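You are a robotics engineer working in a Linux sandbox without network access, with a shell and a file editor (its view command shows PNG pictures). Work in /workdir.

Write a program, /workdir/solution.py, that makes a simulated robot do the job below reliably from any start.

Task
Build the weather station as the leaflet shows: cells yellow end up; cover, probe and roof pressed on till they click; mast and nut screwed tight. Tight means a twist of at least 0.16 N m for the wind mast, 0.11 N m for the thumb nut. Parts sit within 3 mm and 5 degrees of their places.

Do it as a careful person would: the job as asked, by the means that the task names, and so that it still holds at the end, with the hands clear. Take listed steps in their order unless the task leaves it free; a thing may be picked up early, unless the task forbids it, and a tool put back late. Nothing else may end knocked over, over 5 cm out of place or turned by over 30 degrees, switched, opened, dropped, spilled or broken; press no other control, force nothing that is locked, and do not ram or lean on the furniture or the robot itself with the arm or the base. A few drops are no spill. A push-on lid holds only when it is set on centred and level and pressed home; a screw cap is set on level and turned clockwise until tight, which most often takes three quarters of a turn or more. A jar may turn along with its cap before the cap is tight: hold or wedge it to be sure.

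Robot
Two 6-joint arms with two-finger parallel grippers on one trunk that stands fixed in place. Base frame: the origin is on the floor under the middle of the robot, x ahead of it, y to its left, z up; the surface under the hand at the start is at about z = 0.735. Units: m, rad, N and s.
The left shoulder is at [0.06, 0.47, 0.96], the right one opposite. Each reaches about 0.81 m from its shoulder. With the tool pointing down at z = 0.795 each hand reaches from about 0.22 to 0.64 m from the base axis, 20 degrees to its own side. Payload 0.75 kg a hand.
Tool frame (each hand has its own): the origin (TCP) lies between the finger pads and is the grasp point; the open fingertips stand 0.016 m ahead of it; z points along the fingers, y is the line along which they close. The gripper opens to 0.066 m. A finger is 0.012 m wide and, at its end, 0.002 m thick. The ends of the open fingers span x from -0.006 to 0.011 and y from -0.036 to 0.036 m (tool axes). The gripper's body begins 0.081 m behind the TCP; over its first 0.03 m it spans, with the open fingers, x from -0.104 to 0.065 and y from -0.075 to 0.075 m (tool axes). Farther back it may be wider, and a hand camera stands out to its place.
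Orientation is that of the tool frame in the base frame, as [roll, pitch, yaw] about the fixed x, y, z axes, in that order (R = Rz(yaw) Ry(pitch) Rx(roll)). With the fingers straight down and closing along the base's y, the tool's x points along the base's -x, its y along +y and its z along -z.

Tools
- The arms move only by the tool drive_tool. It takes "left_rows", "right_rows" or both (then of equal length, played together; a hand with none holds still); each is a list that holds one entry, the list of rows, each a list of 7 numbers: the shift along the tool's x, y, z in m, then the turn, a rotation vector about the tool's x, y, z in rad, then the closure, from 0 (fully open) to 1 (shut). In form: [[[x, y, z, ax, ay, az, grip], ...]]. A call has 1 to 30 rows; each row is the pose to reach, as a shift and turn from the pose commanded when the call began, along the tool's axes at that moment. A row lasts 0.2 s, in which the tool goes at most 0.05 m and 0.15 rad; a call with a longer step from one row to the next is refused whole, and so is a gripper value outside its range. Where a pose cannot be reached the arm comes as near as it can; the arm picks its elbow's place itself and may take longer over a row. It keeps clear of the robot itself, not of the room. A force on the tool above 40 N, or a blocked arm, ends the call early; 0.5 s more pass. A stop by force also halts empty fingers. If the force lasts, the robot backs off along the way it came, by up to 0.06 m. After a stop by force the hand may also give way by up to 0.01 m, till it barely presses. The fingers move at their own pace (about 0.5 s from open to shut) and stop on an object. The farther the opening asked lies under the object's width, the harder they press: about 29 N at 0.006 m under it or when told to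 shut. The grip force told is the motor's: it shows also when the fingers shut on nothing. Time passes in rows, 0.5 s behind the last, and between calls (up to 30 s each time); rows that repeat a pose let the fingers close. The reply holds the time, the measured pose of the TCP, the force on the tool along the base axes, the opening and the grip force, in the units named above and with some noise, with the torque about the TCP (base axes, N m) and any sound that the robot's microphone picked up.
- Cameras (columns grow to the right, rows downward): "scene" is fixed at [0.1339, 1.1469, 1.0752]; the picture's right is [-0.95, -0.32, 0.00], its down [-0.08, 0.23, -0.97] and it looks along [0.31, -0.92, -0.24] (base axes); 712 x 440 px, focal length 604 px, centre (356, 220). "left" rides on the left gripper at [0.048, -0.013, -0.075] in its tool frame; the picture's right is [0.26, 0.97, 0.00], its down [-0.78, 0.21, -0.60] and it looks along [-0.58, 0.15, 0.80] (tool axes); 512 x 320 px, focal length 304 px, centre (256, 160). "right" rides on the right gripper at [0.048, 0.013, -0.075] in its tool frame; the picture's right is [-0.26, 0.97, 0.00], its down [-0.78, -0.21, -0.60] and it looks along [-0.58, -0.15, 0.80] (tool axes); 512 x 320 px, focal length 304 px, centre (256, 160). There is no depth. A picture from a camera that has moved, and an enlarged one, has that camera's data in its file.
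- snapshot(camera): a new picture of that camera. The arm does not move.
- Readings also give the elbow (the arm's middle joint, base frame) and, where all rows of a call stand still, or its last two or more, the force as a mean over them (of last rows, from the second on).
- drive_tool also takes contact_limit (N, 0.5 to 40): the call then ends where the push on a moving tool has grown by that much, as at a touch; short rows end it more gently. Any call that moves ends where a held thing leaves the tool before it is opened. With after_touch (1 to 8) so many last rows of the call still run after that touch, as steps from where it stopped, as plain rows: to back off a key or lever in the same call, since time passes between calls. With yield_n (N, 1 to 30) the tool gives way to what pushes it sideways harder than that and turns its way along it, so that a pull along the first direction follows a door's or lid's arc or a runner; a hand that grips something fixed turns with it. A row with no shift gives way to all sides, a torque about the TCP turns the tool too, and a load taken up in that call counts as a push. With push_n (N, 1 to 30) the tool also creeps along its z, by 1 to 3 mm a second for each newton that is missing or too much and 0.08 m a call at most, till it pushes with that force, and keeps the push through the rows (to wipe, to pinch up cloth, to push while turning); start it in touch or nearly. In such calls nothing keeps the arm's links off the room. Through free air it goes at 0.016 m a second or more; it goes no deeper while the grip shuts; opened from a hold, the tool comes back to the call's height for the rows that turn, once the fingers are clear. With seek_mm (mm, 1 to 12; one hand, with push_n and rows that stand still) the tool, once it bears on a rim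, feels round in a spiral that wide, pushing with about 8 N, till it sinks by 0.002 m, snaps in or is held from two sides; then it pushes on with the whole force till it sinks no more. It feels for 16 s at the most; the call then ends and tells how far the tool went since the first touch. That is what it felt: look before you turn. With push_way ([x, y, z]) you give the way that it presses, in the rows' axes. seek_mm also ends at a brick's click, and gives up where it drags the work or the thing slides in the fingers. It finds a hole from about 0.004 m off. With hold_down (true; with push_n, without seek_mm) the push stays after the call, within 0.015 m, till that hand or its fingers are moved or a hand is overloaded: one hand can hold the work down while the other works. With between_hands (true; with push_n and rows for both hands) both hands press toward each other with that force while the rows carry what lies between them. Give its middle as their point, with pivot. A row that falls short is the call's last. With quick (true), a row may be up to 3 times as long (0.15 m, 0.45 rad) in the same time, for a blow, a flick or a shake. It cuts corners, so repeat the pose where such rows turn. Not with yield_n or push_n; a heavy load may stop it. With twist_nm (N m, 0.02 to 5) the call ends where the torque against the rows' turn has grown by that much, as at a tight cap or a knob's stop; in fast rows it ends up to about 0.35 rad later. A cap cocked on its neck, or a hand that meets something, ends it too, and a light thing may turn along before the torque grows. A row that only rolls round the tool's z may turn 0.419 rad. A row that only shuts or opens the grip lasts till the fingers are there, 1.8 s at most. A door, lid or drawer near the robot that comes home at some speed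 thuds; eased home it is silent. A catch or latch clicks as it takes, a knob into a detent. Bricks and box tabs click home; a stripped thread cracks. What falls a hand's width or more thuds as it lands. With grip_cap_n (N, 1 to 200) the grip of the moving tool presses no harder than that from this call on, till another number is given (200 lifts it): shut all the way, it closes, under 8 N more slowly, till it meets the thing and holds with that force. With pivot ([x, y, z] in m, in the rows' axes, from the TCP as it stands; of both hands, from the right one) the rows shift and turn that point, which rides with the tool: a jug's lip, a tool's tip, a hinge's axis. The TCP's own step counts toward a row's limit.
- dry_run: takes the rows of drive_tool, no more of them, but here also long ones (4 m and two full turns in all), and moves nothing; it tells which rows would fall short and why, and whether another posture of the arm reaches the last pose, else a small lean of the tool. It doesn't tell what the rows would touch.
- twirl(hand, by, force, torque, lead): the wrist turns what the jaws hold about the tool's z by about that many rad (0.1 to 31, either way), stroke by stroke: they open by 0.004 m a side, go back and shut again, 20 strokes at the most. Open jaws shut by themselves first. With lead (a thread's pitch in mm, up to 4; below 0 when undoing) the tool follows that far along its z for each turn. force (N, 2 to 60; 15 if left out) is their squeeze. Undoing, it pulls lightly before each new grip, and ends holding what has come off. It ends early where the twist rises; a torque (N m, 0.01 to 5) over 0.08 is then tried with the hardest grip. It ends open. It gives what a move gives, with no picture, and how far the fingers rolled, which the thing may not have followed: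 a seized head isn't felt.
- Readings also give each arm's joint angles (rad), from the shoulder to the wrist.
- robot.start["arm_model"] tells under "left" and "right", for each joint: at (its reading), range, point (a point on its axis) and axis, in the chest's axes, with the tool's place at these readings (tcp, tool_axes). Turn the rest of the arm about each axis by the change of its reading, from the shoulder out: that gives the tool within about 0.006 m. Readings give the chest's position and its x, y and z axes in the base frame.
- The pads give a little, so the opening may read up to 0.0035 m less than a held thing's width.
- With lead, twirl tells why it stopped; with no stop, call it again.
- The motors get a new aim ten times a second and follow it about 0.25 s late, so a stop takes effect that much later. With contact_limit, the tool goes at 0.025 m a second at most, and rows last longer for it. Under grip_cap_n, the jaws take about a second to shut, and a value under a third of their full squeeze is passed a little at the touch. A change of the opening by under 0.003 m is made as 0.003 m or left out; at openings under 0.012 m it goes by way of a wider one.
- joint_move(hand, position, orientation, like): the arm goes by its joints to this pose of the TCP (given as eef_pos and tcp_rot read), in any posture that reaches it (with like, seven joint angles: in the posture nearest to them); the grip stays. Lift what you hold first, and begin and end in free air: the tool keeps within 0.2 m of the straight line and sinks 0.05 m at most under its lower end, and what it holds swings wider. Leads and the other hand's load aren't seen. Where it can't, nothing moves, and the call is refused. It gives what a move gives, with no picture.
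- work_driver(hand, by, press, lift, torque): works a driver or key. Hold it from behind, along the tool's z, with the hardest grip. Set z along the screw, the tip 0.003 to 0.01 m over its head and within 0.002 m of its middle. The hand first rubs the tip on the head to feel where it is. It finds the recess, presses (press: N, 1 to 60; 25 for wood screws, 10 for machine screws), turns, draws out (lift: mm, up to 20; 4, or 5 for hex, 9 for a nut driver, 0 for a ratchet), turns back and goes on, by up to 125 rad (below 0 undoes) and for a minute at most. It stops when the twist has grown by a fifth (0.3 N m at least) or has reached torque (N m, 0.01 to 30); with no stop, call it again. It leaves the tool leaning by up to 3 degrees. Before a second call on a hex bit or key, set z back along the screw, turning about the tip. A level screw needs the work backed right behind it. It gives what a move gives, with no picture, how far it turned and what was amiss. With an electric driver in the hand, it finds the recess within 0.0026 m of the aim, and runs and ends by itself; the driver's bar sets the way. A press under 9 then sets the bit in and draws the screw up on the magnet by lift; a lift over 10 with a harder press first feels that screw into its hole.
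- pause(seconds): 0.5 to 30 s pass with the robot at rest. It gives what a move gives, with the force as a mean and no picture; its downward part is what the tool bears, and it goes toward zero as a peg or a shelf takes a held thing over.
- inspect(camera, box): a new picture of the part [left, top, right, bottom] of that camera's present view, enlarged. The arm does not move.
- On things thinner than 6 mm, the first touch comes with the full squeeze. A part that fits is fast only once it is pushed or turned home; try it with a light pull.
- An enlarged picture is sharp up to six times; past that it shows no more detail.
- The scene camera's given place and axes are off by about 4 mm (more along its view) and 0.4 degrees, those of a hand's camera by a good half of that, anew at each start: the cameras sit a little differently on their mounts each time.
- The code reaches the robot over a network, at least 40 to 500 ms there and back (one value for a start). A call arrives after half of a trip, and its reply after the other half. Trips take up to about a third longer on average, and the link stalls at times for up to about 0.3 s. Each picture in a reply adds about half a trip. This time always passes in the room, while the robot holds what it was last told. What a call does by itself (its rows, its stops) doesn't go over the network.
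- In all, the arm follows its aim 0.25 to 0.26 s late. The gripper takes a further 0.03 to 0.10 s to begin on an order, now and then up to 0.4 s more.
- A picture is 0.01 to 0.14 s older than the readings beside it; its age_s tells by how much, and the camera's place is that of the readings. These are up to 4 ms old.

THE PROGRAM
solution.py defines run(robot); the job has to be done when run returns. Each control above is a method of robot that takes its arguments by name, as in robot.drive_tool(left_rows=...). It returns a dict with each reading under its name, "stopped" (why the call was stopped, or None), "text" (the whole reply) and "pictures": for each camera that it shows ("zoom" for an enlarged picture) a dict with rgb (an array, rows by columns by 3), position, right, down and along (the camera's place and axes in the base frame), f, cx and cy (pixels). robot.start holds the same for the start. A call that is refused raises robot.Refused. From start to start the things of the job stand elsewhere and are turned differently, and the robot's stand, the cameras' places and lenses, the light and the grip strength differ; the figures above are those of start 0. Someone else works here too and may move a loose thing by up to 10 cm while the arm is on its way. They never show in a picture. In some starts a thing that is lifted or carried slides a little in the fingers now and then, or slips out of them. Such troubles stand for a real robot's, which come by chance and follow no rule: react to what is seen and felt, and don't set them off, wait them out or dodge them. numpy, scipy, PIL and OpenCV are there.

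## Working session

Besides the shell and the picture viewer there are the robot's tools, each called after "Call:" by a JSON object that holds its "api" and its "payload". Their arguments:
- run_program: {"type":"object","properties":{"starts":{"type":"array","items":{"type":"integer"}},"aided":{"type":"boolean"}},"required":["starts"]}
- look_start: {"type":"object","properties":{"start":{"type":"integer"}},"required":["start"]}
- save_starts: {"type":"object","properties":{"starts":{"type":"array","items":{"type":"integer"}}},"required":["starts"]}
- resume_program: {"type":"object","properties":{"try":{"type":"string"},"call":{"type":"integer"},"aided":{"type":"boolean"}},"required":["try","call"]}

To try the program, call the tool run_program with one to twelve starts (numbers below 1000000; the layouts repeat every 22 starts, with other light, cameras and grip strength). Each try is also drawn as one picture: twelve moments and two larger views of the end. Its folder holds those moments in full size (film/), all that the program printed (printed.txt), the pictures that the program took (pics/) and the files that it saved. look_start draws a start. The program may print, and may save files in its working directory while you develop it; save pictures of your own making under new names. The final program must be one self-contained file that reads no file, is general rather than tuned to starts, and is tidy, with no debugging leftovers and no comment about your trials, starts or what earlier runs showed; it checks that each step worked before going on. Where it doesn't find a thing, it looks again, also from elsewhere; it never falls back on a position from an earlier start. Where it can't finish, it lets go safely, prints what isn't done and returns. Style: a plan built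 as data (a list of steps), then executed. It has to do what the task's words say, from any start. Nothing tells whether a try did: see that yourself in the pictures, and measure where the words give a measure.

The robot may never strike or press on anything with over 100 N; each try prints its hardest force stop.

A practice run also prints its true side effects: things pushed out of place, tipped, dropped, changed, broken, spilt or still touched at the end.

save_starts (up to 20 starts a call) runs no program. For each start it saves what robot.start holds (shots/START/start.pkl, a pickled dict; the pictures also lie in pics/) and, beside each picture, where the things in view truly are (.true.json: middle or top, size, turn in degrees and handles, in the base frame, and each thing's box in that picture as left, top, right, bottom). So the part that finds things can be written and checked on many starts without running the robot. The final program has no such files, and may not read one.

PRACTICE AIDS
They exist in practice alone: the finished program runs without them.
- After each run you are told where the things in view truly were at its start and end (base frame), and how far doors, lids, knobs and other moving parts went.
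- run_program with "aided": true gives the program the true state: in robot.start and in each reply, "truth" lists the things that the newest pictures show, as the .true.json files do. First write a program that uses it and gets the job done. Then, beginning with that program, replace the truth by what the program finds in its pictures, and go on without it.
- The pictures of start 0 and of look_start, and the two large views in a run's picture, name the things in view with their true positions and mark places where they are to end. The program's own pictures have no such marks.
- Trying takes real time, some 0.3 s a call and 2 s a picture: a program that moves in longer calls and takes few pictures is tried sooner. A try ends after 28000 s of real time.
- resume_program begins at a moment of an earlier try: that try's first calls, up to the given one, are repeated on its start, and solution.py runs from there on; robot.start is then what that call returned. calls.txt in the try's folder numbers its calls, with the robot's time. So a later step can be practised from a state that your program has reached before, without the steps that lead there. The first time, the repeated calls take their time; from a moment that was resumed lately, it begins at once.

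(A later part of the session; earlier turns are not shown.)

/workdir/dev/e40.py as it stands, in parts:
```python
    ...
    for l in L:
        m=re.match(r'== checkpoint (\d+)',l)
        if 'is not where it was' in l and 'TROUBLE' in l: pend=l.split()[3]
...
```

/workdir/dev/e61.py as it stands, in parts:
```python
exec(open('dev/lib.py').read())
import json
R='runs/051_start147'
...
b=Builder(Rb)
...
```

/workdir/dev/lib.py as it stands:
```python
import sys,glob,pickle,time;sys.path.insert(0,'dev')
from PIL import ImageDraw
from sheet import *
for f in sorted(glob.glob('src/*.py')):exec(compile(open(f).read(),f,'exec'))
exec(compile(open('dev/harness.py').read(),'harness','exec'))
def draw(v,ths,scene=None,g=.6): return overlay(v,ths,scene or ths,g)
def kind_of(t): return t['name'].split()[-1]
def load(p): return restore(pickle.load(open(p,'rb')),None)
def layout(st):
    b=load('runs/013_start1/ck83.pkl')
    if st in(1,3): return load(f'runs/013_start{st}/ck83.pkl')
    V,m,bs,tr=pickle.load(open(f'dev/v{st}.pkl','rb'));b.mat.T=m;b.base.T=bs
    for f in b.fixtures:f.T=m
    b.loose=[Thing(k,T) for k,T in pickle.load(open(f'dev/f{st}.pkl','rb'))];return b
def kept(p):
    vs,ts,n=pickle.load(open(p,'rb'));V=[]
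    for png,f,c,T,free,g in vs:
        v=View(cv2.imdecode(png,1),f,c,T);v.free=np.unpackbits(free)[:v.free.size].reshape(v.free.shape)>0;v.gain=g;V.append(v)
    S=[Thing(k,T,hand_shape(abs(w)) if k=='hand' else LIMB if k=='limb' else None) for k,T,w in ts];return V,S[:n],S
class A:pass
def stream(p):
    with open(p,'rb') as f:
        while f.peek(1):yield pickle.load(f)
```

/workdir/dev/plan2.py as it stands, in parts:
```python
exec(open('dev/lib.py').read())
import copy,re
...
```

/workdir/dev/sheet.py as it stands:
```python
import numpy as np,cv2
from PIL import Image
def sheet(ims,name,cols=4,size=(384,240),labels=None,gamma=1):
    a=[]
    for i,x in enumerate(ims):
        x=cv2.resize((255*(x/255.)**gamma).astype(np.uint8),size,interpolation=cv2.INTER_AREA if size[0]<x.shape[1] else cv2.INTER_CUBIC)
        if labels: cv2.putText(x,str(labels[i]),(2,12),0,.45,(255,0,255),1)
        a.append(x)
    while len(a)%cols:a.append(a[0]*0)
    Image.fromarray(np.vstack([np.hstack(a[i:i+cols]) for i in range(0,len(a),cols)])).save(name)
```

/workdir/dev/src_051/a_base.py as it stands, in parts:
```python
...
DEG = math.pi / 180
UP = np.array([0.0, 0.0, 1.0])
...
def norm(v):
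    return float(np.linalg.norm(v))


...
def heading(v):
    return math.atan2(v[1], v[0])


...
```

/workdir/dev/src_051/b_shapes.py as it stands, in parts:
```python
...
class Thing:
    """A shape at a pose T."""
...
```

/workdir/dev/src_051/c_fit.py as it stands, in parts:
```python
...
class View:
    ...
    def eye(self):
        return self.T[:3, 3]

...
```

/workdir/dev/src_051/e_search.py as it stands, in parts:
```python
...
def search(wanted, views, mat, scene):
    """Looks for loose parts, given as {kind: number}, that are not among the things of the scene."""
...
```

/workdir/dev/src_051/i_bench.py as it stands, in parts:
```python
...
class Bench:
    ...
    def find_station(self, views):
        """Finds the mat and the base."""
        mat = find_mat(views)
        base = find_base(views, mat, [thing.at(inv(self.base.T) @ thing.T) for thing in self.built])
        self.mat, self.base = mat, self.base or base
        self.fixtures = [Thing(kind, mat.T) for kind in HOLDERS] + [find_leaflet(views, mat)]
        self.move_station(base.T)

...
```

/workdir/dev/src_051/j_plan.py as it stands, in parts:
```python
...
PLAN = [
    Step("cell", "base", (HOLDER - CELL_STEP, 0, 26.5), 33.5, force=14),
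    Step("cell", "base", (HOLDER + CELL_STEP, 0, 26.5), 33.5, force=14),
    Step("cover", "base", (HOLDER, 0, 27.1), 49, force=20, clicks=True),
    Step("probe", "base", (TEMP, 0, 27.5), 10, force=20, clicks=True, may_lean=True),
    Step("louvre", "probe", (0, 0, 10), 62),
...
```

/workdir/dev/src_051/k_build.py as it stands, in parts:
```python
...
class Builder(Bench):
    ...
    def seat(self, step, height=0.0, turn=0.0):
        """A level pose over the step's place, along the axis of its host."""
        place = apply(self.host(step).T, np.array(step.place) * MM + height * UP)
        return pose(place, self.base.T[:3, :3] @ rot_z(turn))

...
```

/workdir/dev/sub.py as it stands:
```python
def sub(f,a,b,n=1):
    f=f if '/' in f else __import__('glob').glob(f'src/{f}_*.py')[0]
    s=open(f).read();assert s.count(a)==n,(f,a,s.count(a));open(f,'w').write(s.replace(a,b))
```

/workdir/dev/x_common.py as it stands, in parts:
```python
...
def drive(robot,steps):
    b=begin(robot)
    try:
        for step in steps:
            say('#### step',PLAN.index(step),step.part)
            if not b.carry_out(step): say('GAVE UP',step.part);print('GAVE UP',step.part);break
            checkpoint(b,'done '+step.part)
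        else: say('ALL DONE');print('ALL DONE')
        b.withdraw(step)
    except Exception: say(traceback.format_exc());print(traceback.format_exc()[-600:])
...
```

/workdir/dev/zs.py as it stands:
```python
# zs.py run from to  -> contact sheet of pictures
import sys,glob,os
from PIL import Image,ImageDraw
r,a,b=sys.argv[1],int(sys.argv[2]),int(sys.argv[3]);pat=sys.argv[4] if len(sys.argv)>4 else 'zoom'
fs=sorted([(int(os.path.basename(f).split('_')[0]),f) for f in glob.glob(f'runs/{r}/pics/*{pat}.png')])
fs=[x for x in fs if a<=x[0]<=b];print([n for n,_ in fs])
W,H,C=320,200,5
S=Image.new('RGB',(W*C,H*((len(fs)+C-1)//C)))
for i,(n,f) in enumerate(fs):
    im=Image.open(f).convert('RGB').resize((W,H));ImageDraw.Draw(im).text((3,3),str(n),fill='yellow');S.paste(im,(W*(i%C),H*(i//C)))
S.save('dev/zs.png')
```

```bash
cd /workdir && export OMP_NUM_THREADS=1 OPENBLAS_NUM_THREADS=1 && sed -i 's/^import json/import json,os/' dev/e61.py && python3 dev/e61.py
```

```text
40
base [0.28, 0.44]Traceback (most recent call last):
  File "/workdir/dev/e61.py", line 15, in <module>
    b.find_station(V)
    ~~~~~~~~~~~~~~^^^
  File "src/i_bench.py", line 141, in find_station
    base = find_base(views, mat, [thing.at(inv(self.base.T) @ thing.T) for thing in self.built])
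  File "src/e_search.py", line 329, in find_base
    raise Trouble("the station's base is nowhere to be seen")
Trouble: the station's base is nowhere to be seen
```

```bash
cd /workdir && export OMP_NUM_THREADS=1 OPENBLAS_NUM_THREADS=1 && python3 - <<'E'
exec(open('dev/sub.py').read())
sub('dev/e61.py','''b.find_station(V)
for s in PLAN[:9]: b.built.append(Thing(s.part,b.seat(s)))
''','''b.base=Thing('base',np.eye(4))
for s in PLAN[:9]: b.built.append(Thing(s.part,b.seat(s)))
b.find_station(V)
''')
E
python3 dev/e61.py
```

```text
40
base [0.14, 0.66]
  track 0.57 base [-2.3 -0.5 -0. ]mm [ 0.  -0.   0.8]deg slips [1.6 0.7] [-0.5  1.3]
  trials [0.91 0.85 0.84 0.53 0.84 0.84 0.84 0.84 0.84 0.84 0.83 0.83]
check roof 0.91 [-0.1 -0.1  0.2] 2.60
(761, 764) True
  track 0.53 base [2.3 4.4 0. ]mm [-0.   0.  -0.9]deg slips [-0.6  2.5] [-3.6  0.1]
  trials [0.9  0.83 0.83 0.83 0.83 0.83 0.83 0.83 0.83 0.83 0.83 0.83]
check roof 0.90 [-0.4  0.3  0.3] 2.94
(787, 790) True
  track 0.50 base [0.6 1.2 0. ]mm [-0.   0.   0.2]deg slips [-4.7 -1.9] [0.2 2.9]
  trials [0.89 0.83 0.83 0.83 0.83 0.83 0.83 0.83 0.83 0.83 0.83 0.83]
check roof 0.89 [-0.2  0.2  1.3] 2.86
(792, 795) True
  track 0.43 base [1.  0.4 0. ]mm [-0.  -0.   0.5]deg slips [-1.   4.4] [-5.  -1.8]
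  trials [0.91 0.85 0.85 0.84 0.85 0.85 0.84 0.85 0.84 0.84 0.85 0.85]
check roof 0.91 [-0.2  0.3  1.2] 3.01
(799, 802) True
  track 0.40 base [ 2.1 -0.3 -0. ]mm [-0.  -0.  -0.3]deg slips [-5.6  2.2] [-2.2 -4.8]
  trials [0.62 0.58 0.59 0.42 0.59 0.45 0.44 0.55 0.2  0.6  0.58 0.59]
check roof 0.62 [-1.1  1.6 -0.6] 4.76
(893, 896) True
plumb roof [-4.4  0.3  0. ] [-2.61  0.77]
plumb roof [-0.7  0.2  0. ] [1.49 2.22]
```

```bash
cd /workdir && export OMP_NUM_THREADS=1 OPENBLAS_NUM_THREADS=1 && cat > dev/e62.py <<'E'
exec(open('dev/lib.py').read())
import re
n=0
for f in sorted(glob.glob('runs/0[2-4]*/log.txt')):
    L=open(f).read().splitlines();ck=None;pend=None
    if any('ALL DONE' in l or 'GAVE UP' in l for l in L): n+=1
    for l in L:
        m=re.match(r'== checkpoint (\d+)',l)
        if m:
            c=int(m[1])
            if pend and ck:
                try:
                    S=[pickle.load(open(f.replace('log.txt',f'ck{k}.pkl'),'rb')) for k in (ck,c)]
                    A,B=[[Thing(*s['things'][i][:2]) for i in s['loose'] if s['things'][i][0]==pend] for s in S]
                    a=[t for t in A if all(norm(t.middle-u.middle)>.015 for u in B)];b=[t for t in B if all(norm(t.middle-u.middle)>.015 for u in A)]
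                    if a and b:
                        a,b=a[0].middle,b[0].middle;r=lambda p:min(norm(p[:2]-[.06,y]) for y in(.47,-.47))
                        print(f[5:-8],pend,a.round(3),b.round(3),f'd={norm(a-b):.3f} dir={heading(b-a)/DEG:.0f} r {r(a):.3f}->{r(b):.3f}')
                except Exception as e: print(f,e)
            ck=c;pend=None
        m=re.search(r'TROUBLE.*the (\w+) is not where',l)
        if m: pend=m[1]
print(n)
E
python3 dev/e62.py; cat dev/plan2.py | head -20
```

```text
039_start26 louvre [0.29 0.34 0.74] [0.34 0.38 0.74] d=0.069 dir=44 r 0.269->0.295
039_start27 louvre [ 0.46 -0.03  0.75] [0.43 0.03 0.75] d=0.062 dir=118 r 0.594->0.575
039_start29 louvre [0.42 0.32 0.75] [0.51 0.3  0.75] d=0.090 dir=-9 r 0.392->0.480
039_start30 ring [ 0.42 -0.19  0.75] [ 0.47 -0.25  0.75] d=0.077 dir=-49 r 0.457->0.467
039_start32 louvre [0.64 0.14 0.75] [0.63 0.17 0.75] d=0.038 dir=111 r 0.669->0.640
039_start33 cover [0.73 0.42 0.76] [0.44 0.61 0.75] d=0.346 dir=146 r 0.670->0.408
042_start35 roof [0.44 0.57 0.74] [0.38 0.61 0.74] d=0.079 dir=146 r 0.393->0.346
043_start52 roof [0.53 0.26 0.76] [0.59 0.3  0.76] d=0.068 dir=29 r 0.513->0.557
043_start53 funnel [ 0.64 -0.13  0.76] [ 0.59 -0.11  0.76] d=0.051 dir=150 r 0.670->0.646
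044_start67 ring [ 0.57 -0.08  0.75] [ 0.6  -0.13  0.75] d=0.058 dir=-57 r 0.641->0.639
044_start78 louvre [0.42 0.14 0.75] [0.46 0.12 0.75] d=0.049 dir=-15 r 0.487->0.531
044_start82 louvre [0.63 0.24 0.75] [0.53 0.26 0.75] d=0.100 dir=171 r 0.611->0.514
044_start83 nut [ 0.46 -0.3   0.75] [ 0.42 -0.35  0.75] d=0.070 dir=-127 r 0.439->0.380
045_start75 nut [ 0.47 -0.21  0.75] [ 0.47 -0.13  0.75] d=0.083 dir=96 r 0.489->0.531
046_start100 louvre [0.41 0.14 0.75] [0.45 0.08 0.75] d=0.066 dir=-57 r 0.486->0.550
046_start70 vane [0.31 0.15 0.75] [0.27 0.19 0.75] d=0.059 dir=129 r 0.408->0.349
046_start71 louvre [0.33 0.23 0.74] [0.33 0.17 0.74] d=0.057 dir=-85 r 0.359->0.403
046_start74 cover [0.59 0.51 0.76] [0.63 0.59 0.75] d=0.089 dir=64 r 0.529->0.580
046_start77 louvre [0.52 0.45 0.75] [0.58 0.42 0.75] d=0.072 dir=-18 r 0.456->0.526
047_start94 roof [0.31 0.24 0.74] [0.26 0.25 0.74] d=0.057 dir=167 r 0.341->0.293
047_start95 louvre [0.55 0.3  0.75] [0.57 0.37 0.75] d=0.077 dir=69 r 0.514->0.522
048_start119 louvre [0.63 0.07 0.75] [ 0.64 -0.03  0.75] d=0.093 dir=-87 r 0.698->0.726
049_start112 funnel [ 0.47 -0.15  0.76] [ 0.45 -0.21  0.76] d=0.058 dir=-115 r 0.519->0.468
049_start113 funnel [ 0.49 -0.32  0.76] [ 0.56 -0.32  0.76] d=0.068 dir=1 r 0.456->0.521
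049_start116 louvre [0.69 0.33 0.75] [0.78 0.33 0.74] d=0.090 dir=-0 r 0.650->0.738
049_start123 ring [ 0.6  -0.15  0.75] [ 0.51 -0.19  0.75] d=0.096 dir=-150 r 0.626->0.530
049_start21 cover [0.39 0.26 0.76] [0.27 0.17 0.75] d=0.151 dir=-141 r 0.386->0.366
108
exec(open('dev/lib.py').read())
import copy,re
def first(run):
    return load(min(glob.glob(f'runs/{run}/ck*.pkl'),key=lambda f:int(re.findall(r'ck(\d+)',f)[0])))
def pick_cost(b,th): s=Site(th,b.rooms(th));return cheapest_way(s,s,[])[0]/2
if sys.argv[0].endswith('plan2.py'):
  for run in sys.argv[2:]:
    b=first(run);out=[];t0=time.time();now={id(t):pick_cost(b,t) for t in b.loose}
    for step in PLAN:
        S=b.seat(step);c=[t for t in b.loose if t.kind==step.part]
        if not c: out.append(step.part+' MISSING');b.built.append(Thing(step.part,S));continue
        th=max(c,key=lambda t:norm(t.middle-S[:3,3]));rooms=b.rooms(th)
        start=Site(th,rooms);goal=Site(th.at(S),rooms,step.travel*MM+HOVER,float(sys.argv[1])*DEG*bool(step.twists),True)
        p=cheapest_way(start,start,[])[0]/2;g=cheapest_way(goal,goal,[])[0]/2;d=cheapest_way(start,goal,[])[0]
        if d>3: out.append(f'{step.part}{np.round(th.middle[:2],2)} now {now[id(th)]:.1f} then {p:.1f} goal {g:.1f} direct {d:.1f} via {cheapest_way(start,goal,b.stages(th,rooms))[0]:.1f}')
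        th.T=S;b.loose.remove(th);b.built.append(th)
    print(run,f'{time.time()-t0:.0f}s',np.round(b.base.T[:2,3],2),'\n    '+'\n    '.join(out),flush=True)
```

Call:
{"api": "run_program", "payload": {"starts": [132,133,134,135,136,137,138,139,162,163]}}

```text
start 132: the program ran to its end; ended at 2880 s after 1177 calls; force stops 0; side effects: none; picture: runs/053_start132/film.png
truly, at the start (base frame, m): penlight cell middle [0.611, 0.104, 0.769], turned 56.0 degrees; penlight cell middle [0.583, 0.55, 0.769], turned -136.0 degrees; shield louvre middle [0.386, 0.139, 0.75], turned 74.0 degrees; shield louvre middle [0.378, 0.513, 0.748], turned 134.0 degrees; shield louvre middle [0.437, 0.35, 0.75], turned -40.0 degrees; shield louvre middle [0.49, 0.538, 0.75], turned -93.0 degrees; rain tube middle [0.448, 0.035, 0.779], turned -173.0 degrees; rain funnel middle [0.408, -0.314, 0.751], turned 87.0 degrees; cup rotor middle [0.675, -0.259, 0.759], turned 128.0 degrees; wind vane middle [0.645, -0.026, 0.764], turned -90.0 degrees; cell cover middle [0.548, 0.616, 0.754], turned -40.0 degrees; temperature probe middle [0.63, 0.365, 0.786], turned -90.0 degrees; shield roof middle [0.557, 0.361, 0.753], turned 121.0 degrees; wind mast middle [0.54, -0.075, 0.834], turned -90.0 degrees; thumb nut middle [0.396, -0.06, 0.752], turned 40.0 degrees; weather station base middle [0.54, 0.15, 0.774], turned -90.0 degrees
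truly, at the end (base frame, m): shield louvre middle [0.541, 0.26, 0.801], turned -33.0 degrees; shield louvre middle [0.541, 0.26, 0.827], turned 4.0 degrees; shield louvre middle [0.541, 0.26, 0.788], turned -4.0 degrees; shield louvre middle [0.541, 0.26, 0.814], turned 139.0 degrees; rain tube middle [0.541, 0.041, 0.805], turned -130.0 degrees; rain funnel middle [0.541, 0.041, 0.845], turned -165.0 degrees; cup rotor middle [0.538, 0.128, 0.885], turned 100.0 degrees; spacer ring middle [0.54, 0.115, 0.904], turned -33.0 degrees; wind vane middle [0.541, 0.121, 0.928], turned 80.0 degrees; cell cover middle [0.541, 0.186, 0.798], turned 90.0 degrees; shield roof middle [0.541, 0.26, 0.844], turned 123.0 degrees; wind mast middle [0.54, 0.116, 0.856], turned -43.0 degrees; thumb nut middle [0.54, 0.116, 0.941], turned 93.0 degrees
The weather station is built.

start 133: the program ran to its end; ended at 3076 s after 1204 calls; force stops 0; side effects: none; picture: runs/053_start133/film.png
truly, at the start (base frame, m): penlight cell middle [0.395, 0.259, 0.769], turned 74.0 degrees; penlight cell middle [0.569, 0.558, 0.76], turned 159.0 degrees; shield louvre middle [0.416, 0.045, 0.75], turned 174.0 degrees; shield louvre middle [0.345, 0.44, 0.741], turned -166.0 degrees; shield louvre middle [0.645, 0.201, 0.75], turned -153.0 degrees; shield louvre middle [0.521, 0.35, 0.75], turned 7.0 degrees; rain tube middle [0.412, 0.208, 0.779], turned -162.0 degrees; rain funnel middle [0.404, -0.12, 0.76], turned -62.0 degrees; cup rotor middle [0.62, -0.267, 0.759], turned 93.0 degrees; spacer ring middle [0.571, -0.082, 0.748], turned 6.0 degrees; wind vane middle [0.567, -0.175, 0.764], turned -178.0 degrees; cell cover middle [0.65, 0.488, 0.758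], turned 38.0 degrees; temperature probe middle [0.63, 0.315, 0.786], turned -90.0 degrees; shield roof middle [0.509, 0.484, 0.753], turned 59.0 degrees; wind mast middle [0.54, -0.125, 0.834], turned -90.0 degrees; thumb nut middle [0.404, -0.361, 0.743], turned -176.0 degrees
truly, at the end (base frame, m): shield louvre middle [0.54, 0.211, 0.814], turned 152.0 degrees; shield louvre middle [0.54, 0.211, 0.827], turned -62.0 degrees; shield louvre middle [0.54, 0.211, 0.788], turned 162.0 degrees; shield louvre middle [0.54, 0.211, 0.801], turned 75.0 degrees; rain tube middle [0.538, -0.009, 0.805], turned 105.0 degrees; rain funnel middle [0.539, -0.008, 0.845], turned 18.0 degrees; cup rotor middle [0.546, 0.077, 0.885], turned 56.0 degrees; spacer ring middle [0.539, 0.066, 0.904], turned -85.0 degrees; wind vane middle [0.534, 0.069, 0.928], turned 147.0 degrees; cell cover middle [0.539, 0.136, 0.798], turned 89.0 degrees; shield roof middle [0.539, 0.211, 0.844], turned -97.0 degrees; wind mast middle [0.539, 0.066, 0.856], turned -22.0 degrees; thumb nut middle [0.539, 0.066, 0.941], turned 130.0 degrees
The weather station is built.

start 134: the program ran to its end; ended at 3722 s after 1380 calls; force stops 0; side effects: none; picture: runs/053_start134/film.png
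truly, at the start (base frame, m): penlight cell middle [0.688, 0.356, 0.769], turned -11.0 degrees; penlight cell middle [0.526, 0.564, 0.76], turned 20.0 degrees; shield louvre middle [0.436, 0.295, 0.75], turned -105.0 degrees; shield louvre middle [0.393, 0.416, 0.75], turned -166.0 degrees; shield louvre middle [0.435, 0.192, 0.75], turned -101.0 degrees; shield louvre middle [0.395, 0.113, 0.75], turned -8.0 degrees; rain tube middle [0.413, 0.005, 0.779], turned -128.0 degrees; rain funnel middle [0.474, -0.16, 0.76], turned -100.0 degrees; cup rotor middle [0.649, -0.34, 0.752], turned 10.0 degrees; spacer ring middle [0.49, -0.365, 0.739], turned 108.0 degrees; wind vane middle [0.615, -0.229, 0.764], turned -10.0 degrees; cell cover middle [0.582, 0.314, 0.758], turned 98.0 degrees; temperature probe middle [0.63, 0.315, 0.786], turned -90.0 degrees; shield roof middle [0.665, 0.541, 0.751], turned -112.0 degrees; wind mast middle [0.54, -0.125, 0.834], turned -90.0 degrees; thumb nut middle [0.51, -0.29, 0.752], turned 70.0 degrees
truly, at the end (base frame, m): shield louvre middle [0.54, 0.212, 0.801], turned 110.0 degrees; shield louvre middle [0.54, 0.212, 0.827], turned -40.0 degrees; shield louvre middle [0.54, 0.211, 0.788], turned 21.0 degrees; shield louvre middle [0.54, 0.212, 0.814], turned 90.0 degrees; rain tube middle [0.531, -0.008, 0.805], turned -72.0 degrees; rain funnel middle [0.531, -0.008, 0.845], turned -153.0 degrees; cup rotor middle [0.537, 0.08, 0.885], turned 78.0 degrees; spacer ring middle [0.534, 0.067, 0.904], turned 72.0 degrees; wind vane middle [0.535, 0.073, 0.928], turned 74.0 degrees; cell cover middle [0.536, 0.137, 0.798], turned 88.0 degrees; shield roof middle [0.54, 0.212, 0.845], turned -165.0 degrees; wind mast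 middle [0.533, 0.067, 0.856], turned -123.0 degrees; thumb nut middle [0.533, 0.067, 0.941], turned 55.0 degrees
roof: the roof is not where it was
The weather station is built.

start 135: the program ran to its end; ended at 3165 s after 1249 calls; force stops 0; side effects: none; picture: runs/053_start135/film.png
truly, at the start (base frame, m): penlight cell middle [0.518, 0.328, 0.769], turned -157.0 degrees; penlight cell middle [0.474, 0.366, 0.769], turned -62.0 degrees; shield louvre middle [0.447, 0.087, 0.75], turned -163.0 degrees; shield louvre middle [0.418, 0.461, 0.75], turned 91.0 degrees; shield louvre middle [0.601, 0.455, 0.75], turned 52.0 degrees; shield louvre middle [0.446, 0.201, 0.75], turned 16.0 degrees; rain tube middle [0.479, -0.199, 0.779], turned 137.0 degrees; rain funnel middle [0.494, -0.323, 0.76], turned -20.0 degrees; cup rotor middle [0.691, -0.322, 0.759], turned 17.0 degrees; spacer ring middle [0.588, -0.214, 0.748], turned 78.0 degrees; wind vane middle [0.645, -0.126, 0.764], turned -90.0 degrees; cell cover middle [0.692, 0.418, 0.758], turned -114.0 degrees; temperature probe middle [0.63, 0.265, 0.786], turned -90.0 degrees; shield roof middle [0.492, 0.474, 0.753], turned -70.0 degrees; wind mast middle [0.54, -0.175, 0.834], turned -90.0 degrees; thumb nut middle [0.509, -0.417, 0.743], turned -78.0 degrees
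truly, at the end (base frame, m): shield louvre middle [0.541, 0.16, 0.801], turned 168.0 degrees; shield louvre middle [0.541, 0.16, 0.827], turned -158.0 degrees; shield louvre middle [0.541, 0.16, 0.814], turned 118.0 degrees; shield louvre middle [0.541, 0.16, 0.788], turned -122.0 degrees; rain tube middle [0.54, -0.059, 0.805], turned -141.0 degrees; rain funnel middle [0.539, -0.059, 0.845], turned -103.0 degrees; cup rotor middle [0.539, 0.028, 0.885], turned 95.0 degrees; spacer ring middle [0.54, 0.015, 0.904], turned 172.0 degrees; wind vane middle [0.539, 0.009, 0.928], turned -95.0 degrees; cell cover middle [0.54, 0.085, 0.798], turned 90.0 degrees; shield roof middle [0.54, 0.16, 0.844], turned 87.0 degrees; wind mast middle [0.54, 0.015, 0.856], turned -128.0 degrees; thumb nut middle [0.54, 0.015, 0.941], turned -123.0 degrees
louvre: the louvre is not where it was
The weather station is built.

start 136: the program ran to its end; ended at 4754 s after 1875 calls; force stops 0; side effects: none; picture: runs/053_start136/film.png
truly, at the start (base frame, m): penlight cell middle [0.485, 0.273, 0.769], turned 28.0 degrees; penlight cell middle [0.587, 0.407, 0.769], turned -37.0 degrees; shield louvre middle [0.547, 0.329, 0.75], turned -29.0 degrees; shield louvre middle [0.292, 0.334, 0.741], turned 93.0 degrees; shield louvre middle [0.696, 0.394, 0.749], turned 1.0 degrees; shield louvre middle [0.694, 0.512, 0.741], turned -90.0 degrees; rain tube middle [0.463, -0.415, 0.77], turned 144.0 degrees; rain funnel middle [0.439, 0.023, 0.76], turned -65.0 degrees; cup rotor middle [0.674, -0.363, 0.759], turned 34.0 degrees; spacer ring middle [0.476, -0.308, 0.748], turned -170.0 degrees; wind vane middle [0.641, 0.072, 0.764], turned 86.0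 degrees; cell cover middle [0.53, 0.519, 0.749], turned -121.0 degrees; temperature probe middle [0.63, 0.265, 0.786], turned -90.0 degrees; shield roof middle [0.526, 0.417, 0.753], turned 148.0 degrees; wind mast middle [0.54, -0.175, 0.834], turned -90.0 degrees; thumb nut middle [0.548, -0.319, 0.752], turned -66.0 degrees
truly, at the end (base frame, m): rain tube middle [0.543, -0.063, 0.805], turned 67.0 degrees; rain funnel middle [0.543, -0.062, 0.845], turned -77.0 degrees; cup rotor middle [0.538, 0.025, 0.885], turned 101.0 degrees; spacer ring middle [0.54, 0.012, 0.904], turned -47.0 degrees; wind vane middle [0.542, 0.017, 0.928], turned 66.0 degrees; wind mast middle [0.54, 0.012, 0.856], turned -12.0 degrees; thumb nut middle [0.54, 0.012, 0.941], turned 49.0 degrees
louvre: the louvre is not where it was
rotor: the right arm fell short: stopped in row 6 (right hand): the held thing left the tool; the commanded pose is now the measured one
vane: the vane is not where it was
vane: the vane is not where it was
The weather station is built.

start 137: the program ran to its end; ended at 2903 s after 1185 calls; force stops 0; side effects: none; picture: runs/053_start137/film.png
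truly, at the start (base frame, m): penlight cell middle [0.52, 0.297, 0.769], turned -45.0 degrees; penlight cell middle [0.61, 0.319, 0.769], turned -119.0 degrees; shield louvre middle [0.454, -0.026, 0.75], turned -3.0 degrees; shield louvre middle [0.323, 0.23, 0.741], turned -53.0 degrees; shield louvre middle [0.449, 0.204, 0.75], turned -173.0 degrees; shield louvre middle [0.423, 0.095, 0.75], turned -174.0 degrees; rain tube middle [0.449, -0.428, 0.779], turned 109.0 degrees; rain funnel middle [0.393, -0.151, 0.76], turned 64.0 degrees; cup rotor middle [0.543, -0.478, 0.759], turned 3.0 degrees; spacer ring middle [0.586, -0.273, 0.748], turned -60.0 degrees; wind vane middle [0.636, -0.065, 0.764], turned 81.0 degrees; cell cover middle [0.627, 0.377, 0.758], turned -27.0 degrees; temperature probe middle [0.63, 0.165, 0.786], turned -90.0 degrees; shield roof middle [0.54, 0.374, 0.753], turned -92.0 degrees; wind mast middle [0.54, -0.275, 0.834], turned -90.0 degrees; thumb nut middle [0.392, -0.258, 0.752], turned 130.0 degrees
truly, at the end (base frame, m): shield louvre middle [0.542, 0.06, 0.801], turned -26.0 degrees; shield louvre middle [0.542, 0.06, 0.827], turned 76.0 degrees; shield louvre middle [0.542, 0.06, 0.814], turned -91.0 degrees; shield louvre middle [0.542, 0.06, 0.788], turned 108.0 degrees; rain tube middle [0.542, -0.159, 0.805], turned 15.0 degrees; rain funnel middle [0.542, -0.159, 0.845], turned -63.0 degrees; cup rotor middle [0.554, -0.087, 0.885], turned -13.0 degrees; spacer ring middle [0.541, -0.085, 0.904], turned -27.0 degrees; wind vane middle [0.545, -0.08, 0.928], turned 53.0 degrees; cell cover middle [0.541, -0.015, 0.798], turned 91.0 degrees; shield roof middle [0.541, 0.06, 0.844], turned -163.0 degrees; wind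 mast middle [0.541, -0.085, 0.856], turned -125.0 degrees; thumb nut middle [0.541, -0.085, 0.941], turned -92.0 degrees
The weather station is built.

start 138: the program ran to its end; ended at 3137 s after 1244 calls; force stops 0; side effects: none; picture: runs/053_start138/film.png
truly, at the start (base frame, m): penlight cell middle [0.581, 0.279, 0.769], turned -155.0 degrees; penlight cell middle [0.527, 0.367, 0.769], turned -132.0 degrees; shield louvre middle [0.516, 0.283, 0.75], turned -96.0 degrees; shield louvre middle [0.373, 0.446, 0.747], turned -100.0 degrees; shield louvre middle [0.692, 0.327, 0.75], turned 176.0 degrees; shield louvre middle [0.591, 0.517, 0.741], turned 165.0 degrees; rain tube middle [0.549, -0.415, 0.77], turned -21.0 degrees; rain funnel middle [0.408, -0.413, 0.751], turned 66.0 degrees; cup rotor middle [0.683, -0.351, 0.759], turned -88.0 degrees; spacer ring middle [0.632, -0.196, 0.748], turned 88.0 degrees; wind vane middle [0.426, 0.038, 0.764], turned -117.0 degrees; cell cover middle [0.671, 0.443, 0.758], turned 173.0 degrees; temperature probe middle [0.63, 0.265, 0.786], turned -90.0 degrees; shield roof middle [0.392, 0.25, 0.753], turned 37.0 degrees; wind mast middle [0.54, -0.175, 0.834], turned -90.0 degrees; thumb nut middle [0.479, -0.292, 0.752], turned -27.0 degrees
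truly, at the end (base frame, m): shield louvre middle [0.541, 0.159, 0.788], turned -84.0 degrees; shield louvre middle [0.541, 0.159, 0.814], turned 9.0 degrees; shield louvre middle [0.541, 0.16, 0.801], turned 99.0 degrees; shield louvre middle [0.541, 0.16, 0.827], turned 62.0 degrees; rain tube middle [0.539, -0.06, 0.805], turned -63.0 degrees; rain funnel middle [0.539, -0.06, 0.845], turned -31.0 degrees; cup rotor middle [0.538, 0.001, 0.885], turned -98.0 degrees; spacer ring middle [0.539, 0.015, 0.904], turned 52.0 degrees; wind vane middle [0.534, 0.013, 0.928], turned -159.0 degrees; cell cover middle [0.54, 0.085, 0.798], turned 90.0 degrees; shield roof middle [0.541, 0.16, 0.845], turned -76.0 degrees; wind mast middle [0.539, 0.015, 0.856], turned 1.0 degrees; thumb nut middle [0.539, 0.015, 0.941], turned -61.0 degrees
The weather station is built.

start 139: the program ran to its end; ended at 2758 s after 1168 calls; force stops 0; side effects: none; picture: runs/053_start139/film.png
truly, at the start (base frame, m): penlight cell middle [0.451, 0.255, 0.769], turned 147.0 degrees; penlight cell middle [0.574, 0.383, 0.769], turned 103.0 degrees; shield louvre middle [0.432, 0.312, 0.75], turned 6.0 degrees; shield louvre middle [0.378, 0.412, 0.748], turned 115.0 degrees; shield louvre middle [0.438, 0.075, 0.75], turned -63.0 degrees; shield louvre middle [0.556, 0.294, 0.75], turned -151.0 degrees; rain tube middle [0.394, -0.178, 0.779], turned -122.0 degrees; rain funnel middle [0.494, -0.408, 0.751], turned 12.0 degrees; cup rotor middle [0.692, -0.404, 0.752], turned -114.0 degrees; spacer ring middle [0.444, -0.247, 0.748], turned 145.0 degrees; wind vane middle [0.645, -0.126, 0.764], turned -90.0 degrees; cell cover middle [0.574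, 0.488, 0.757], turned -176.0 degrees; temperature probe middle [0.63, 0.265, 0.786], turned -90.0 degrees; shield roof middle [0.659, 0.458, 0.753], turned 135.0 degrees; wind mast middle [0.54, -0.175, 0.834], turned -90.0 degrees; thumb nut middle [0.57, -0.224, 0.752], turned 141.0 degrees
truly, at the end (base frame, m): shield louvre middle [0.539, 0.159, 0.814], turned 136.0 degrees; shield louvre middle [0.539, 0.159, 0.827], turned -137.0 degrees; shield louvre middle [0.539, 0.159, 0.788], turned -163.0 degrees; shield louvre middle [0.539, 0.159, 0.801], turned -135.0 degrees; rain tube middle [0.534, -0.06, 0.805], turned -11.0 degrees; rain funnel middle [0.534, -0.061, 0.845], turned -71.0 degrees; cup rotor middle [0.547, 0.009, 0.885], turned -26.0 degrees; spacer ring middle [0.535, 0.015, 0.904], turned -134.0 degrees; wind vane middle [0.534, 0.009, 0.928], turned -107.0 degrees; cell cover middle [0.537, 0.085, 0.798], turned 89.0 degrees; shield roof middle [0.539, 0.16, 0.844], turned 83.0 degrees; wind mast middle [0.536, 0.015, 0.856], turned -123.0 degrees; thumb nut middle [0.536, 0.015, 0.941], turned 121.0 degrees
The weather station is built.

start 162: the program ran to its end; ended at 5527 s after 2336 calls; force stops 0; side effects: none; picture: runs/053_start162/film.png
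truly, at the start (base frame, m): penlight cell middle [0.43, 0.253, 0.769], turned 114.0 degrees; penlight cell middle [0.59, 0.397, 0.769], turned -95.0 degrees; shield louvre middle [0.499, 0.471, 0.75], turned -7.0 degrees; shield louvre middle [0.392, 0.373, 0.75], turned 107.0 degrees; shield louvre middle [0.684, 0.504, 0.746], turned 178.0 degrees; shield louvre middle [0.694, 0.376, 0.75], turned 161.0 degrees; rain tube middle [0.442, -0.128, 0.779], turned 31.0 degrees; rain funnel middle [0.541, -0.244, 0.76], turned 75.0 degrees; cup rotor middle [0.463, -0.419, 0.752], turned -138.0 degrees; spacer ring middle [0.416, -0.191, 0.748], turned -125.0 degrees; wind vane middle [0.634, 0.037, 0.764], turned 79.0 degrees; cell cover middle [0.585, 0.51, 0.754], turned 157.0 degrees; temperature probe middle [0.63, 0.265, 0.786], turned -90.0 degrees; shield roof middle [0.526, 0.26, 0.753], turned -112.0 degrees; wind mast middle [0.54, -0.175, 0.834], turned -90.0 degrees; thumb nut middle [0.456, -0.289, 0.752], turned 54.0 degrees
truly, at the end (base frame, m): shield louvre middle [0.531, 0.145, 0.814], turned 172.0 degrees; shield louvre middle [0.532, 0.146, 0.788], turned 143.0 degrees; shield louvre middle [0.531, 0.145, 0.827], turned 51.0 degrees; shield louvre middle [0.531, 0.146, 0.801], turned 100.0 degrees; rain tube middle [0.516, -0.074, 0.805], turned 86.0 degrees; rain funnel middle [0.517, -0.073, 0.845], turned -12.0 degrees; cup rotor middle [0.534, -0.001, 0.885], turned -10.0 degrees; spacer ring middle [0.521, 0.001, 0.904], turned -72.0 degrees; wind vane middle [0.521, -0.005, 0.928], turned -91.0 degrees; cell cover middle [0.526, 0.071, 0.798], turned 86.0 degrees; shield roof middle [0.531, 0.146, 0.844], turned -57.0 degrees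; wind mast middle [0.521, 0.001, 0.856], turned -160.0 degrees; thumb nut middle [0.521, 0.001, 0.941], turned 2.0 degrees
mast: the mast has left the fingers
nut: the station is not where it was
The weather station is built.

start 163: the program ran to its end; ended at 3498 s after 1401 calls; force stops 0; side effects: none; picture: runs/053_start163/film.png
truly, at the start (base frame, m): penlight cell middle [0.594, 0.364, 0.769], turned -168.0 degrees; penlight cell middle [0.567, 0.556, 0.76], turned 43.0 degrees; shield louvre middle [0.401, 0.282, 0.75], turned 49.0 degrees; shield louvre middle [0.32, 0.447, 0.741], turned 107.0 degrees; shield louvre middle [0.626, 0.068, 0.75], turned -4.0 degrees; shield louvre middle [0.518, 0.402, 0.75], turned 46.0 degrees; rain tube middle [0.602, -0.362, 0.77], turned -51.0 degrees; rain funnel middle [0.632, -0.13, 0.76], turned 115.0 degrees; cup rotor middle [0.678, -0.239, 0.759], turned 80.0 degrees; spacer ring middle [0.459, -0.347, 0.739], turned 21.0 degrees; wind vane middle [0.417, 0.067, 0.764], turned 124.0 degrees; cell cover middle [0.678, 0.52, 0.758], turned -120.0 degrees; temperature probe middle [0.63, 0.315, 0.786], turned -90.0 degrees; shield roof middle [0.463, 0.522, 0.753], turned -156.0 degrees; wind mast middle [0.54, -0.125, 0.834], turned -90.0 degrees; thumb nut middle [0.469, -0.21, 0.752], turned -122.0 degrees
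truly, at the end (base frame, m): shield louvre middle [0.537, 0.206, 0.788], turned -128.0 degrees; shield louvre middle [0.537, 0.206, 0.827], turned -153.0 degrees; shield louvre middle [0.537, 0.206, 0.814], turned -16.0 degrees; shield louvre middle [0.537, 0.206, 0.801], turned 93.0 degrees; rain tube middle [0.548, -0.014, 0.805], turned -98.0 degrees; rain funnel middle [0.548, -0.013, 0.845], turned 54.0 degrees; cup rotor middle [0.552, 0.071, 0.885], turned 53.0 degrees; spacer ring middle [0.544, 0.061, 0.904], turned -9.0 degrees; wind vane middle [0.545, 0.067, 0.928], turned 78.0 degrees; cell cover middle [0.54, 0.131, 0.798], turned 92.0 degrees; shield roof middle [0.537, 0.206, 0.844], turned -28.0 degrees; wind mast middle [0.544, 0.061, 0.856], turned -125.0 degrees; thumb nut middle [0.544, 0.061, 0.941], turned -45.0 degrees
The weather station is built.
```

View /workdir/runs/053_start136/film.png

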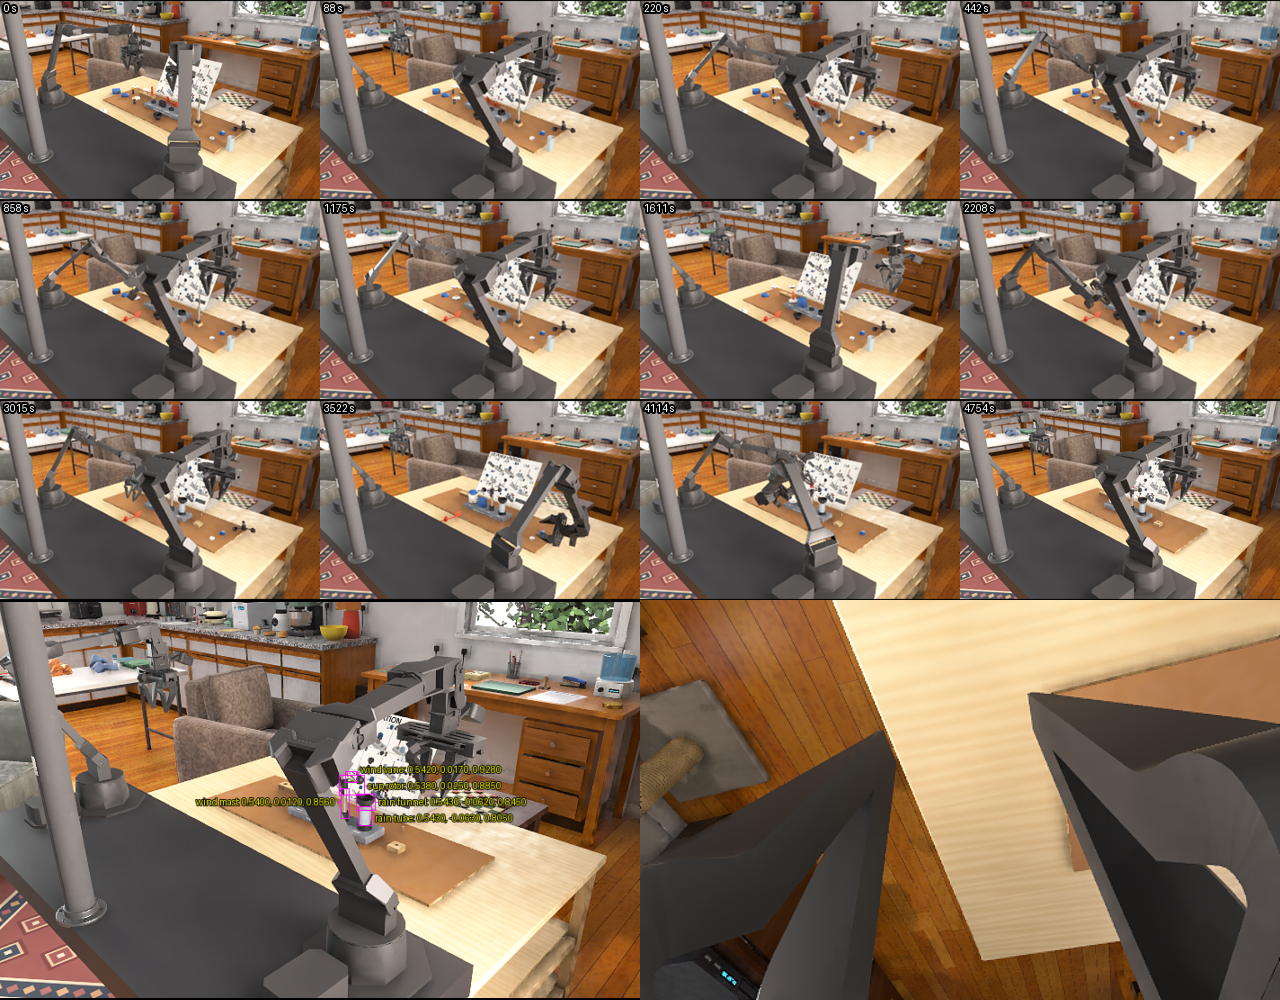

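View /workdir/runs/053_start162/film.png

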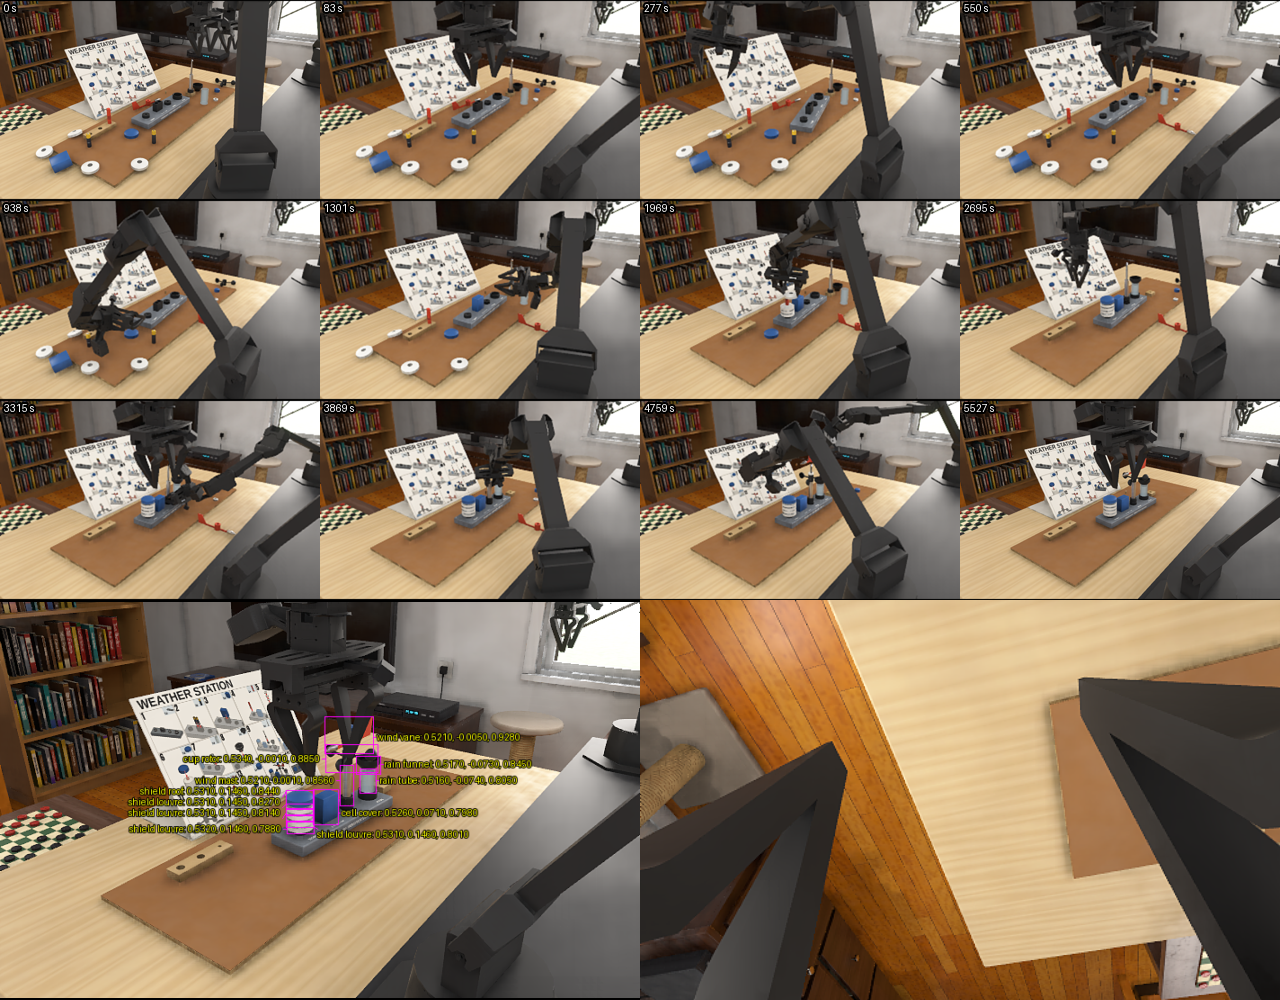

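```bash
cd /workdir; for r in 136 162; do ls runs/053_start$r/pics | grep "zoom.png" | sed 's/_zoom.png//' | sort -n | tr '\n' ' '; echo; echo; done
```

```text
112 116 229 232 362 366 379 383 406 409 412 415 428 431 458 460 463 467 480 482 517 520 522 525 536 539 568 571 573 576 592 594 596 599 601 604 616 618 647 650 652 655 750 752 762 764 790 793 795 798 811 813 837 840 842 845 859 861 885 888 890 893 905 908 932 934 936 940 955 957 959 962 978 980 982 985 988 991 1003 1007 1029 1032 1036 1038 1050 1054 1076 1078 1080 1083 1098 1100 1118 1122 1234 1238 1288 1291 1295 1298 1401 1404 1416 1418 1451 1454 1459 1462 1473 1475 1504 1507 1510 1512 1601 1603 1692 1694 1704 1707 1735 1738 1741 1744 1756 1760 1774 1776 1798 1801 1951 1954 

113 117 231 234 474 476 489 493 516 519 521 524 536 538 563 565 567 570 582 584 615 619 621 624 634 637 665 668 672 675 695 698 703 705 707 709 719 721 749 752 754 757 769 771 799 803 805 808 820 823 849 852 854 857 870 872 893 896 898 901 913 917 939 942 944 948 951 954 966 968 992 995 997 1000 1012 1015 1037 1040 1042 1045 1058 1060 1063 1065 1071 1073 1078 1080 1087 1089 1196 1199 1320 1323 1466 1469 1509 1513 1669 1672 1719 1722 1863 1866 1913 1916 1967 1970 1974 1977 1989 1992 2026 2029 2033 2035 2046 2048 2074 2076 2078 2080 2093 2098 2119 2122 2128 2130 2141 2143 2160 2163 2322 2325 2414 2417 
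```

```bash
cd /workdir && python3 dev/zs.py 053_start162 1010 1980 && cp dev/zs.png dev/zs2.png && python3 dev/zs.py 053_start136 1285 1960
```

```text
[1012, 1015, 1037, 1040, 1042, 1045, 1058, 1060, 1063, 1065, 1071, 1073, 1078, 1080, 1087, 1089, 1196, 1199, 1320, 1323, 1466, 1469, 1509, 1513, 1669, 1672, 1719, 1722, 1863, 1866, 1913, 1916, 1967, 1970, 1974, 1977]
[1288, 1291, 1295, 1298, 1401, 1404, 1416, 1418, 1451, 1454, 1459, 1462, 1473, 1475, 1504, 1507, 1510, 1512, 1601, 1603, 1692, 1694, 1704, 1707, 1735, 1738, 1741, 1744, 1756, 1760, 1774, 1776, 1798, 1801, 1951, 1954]
```

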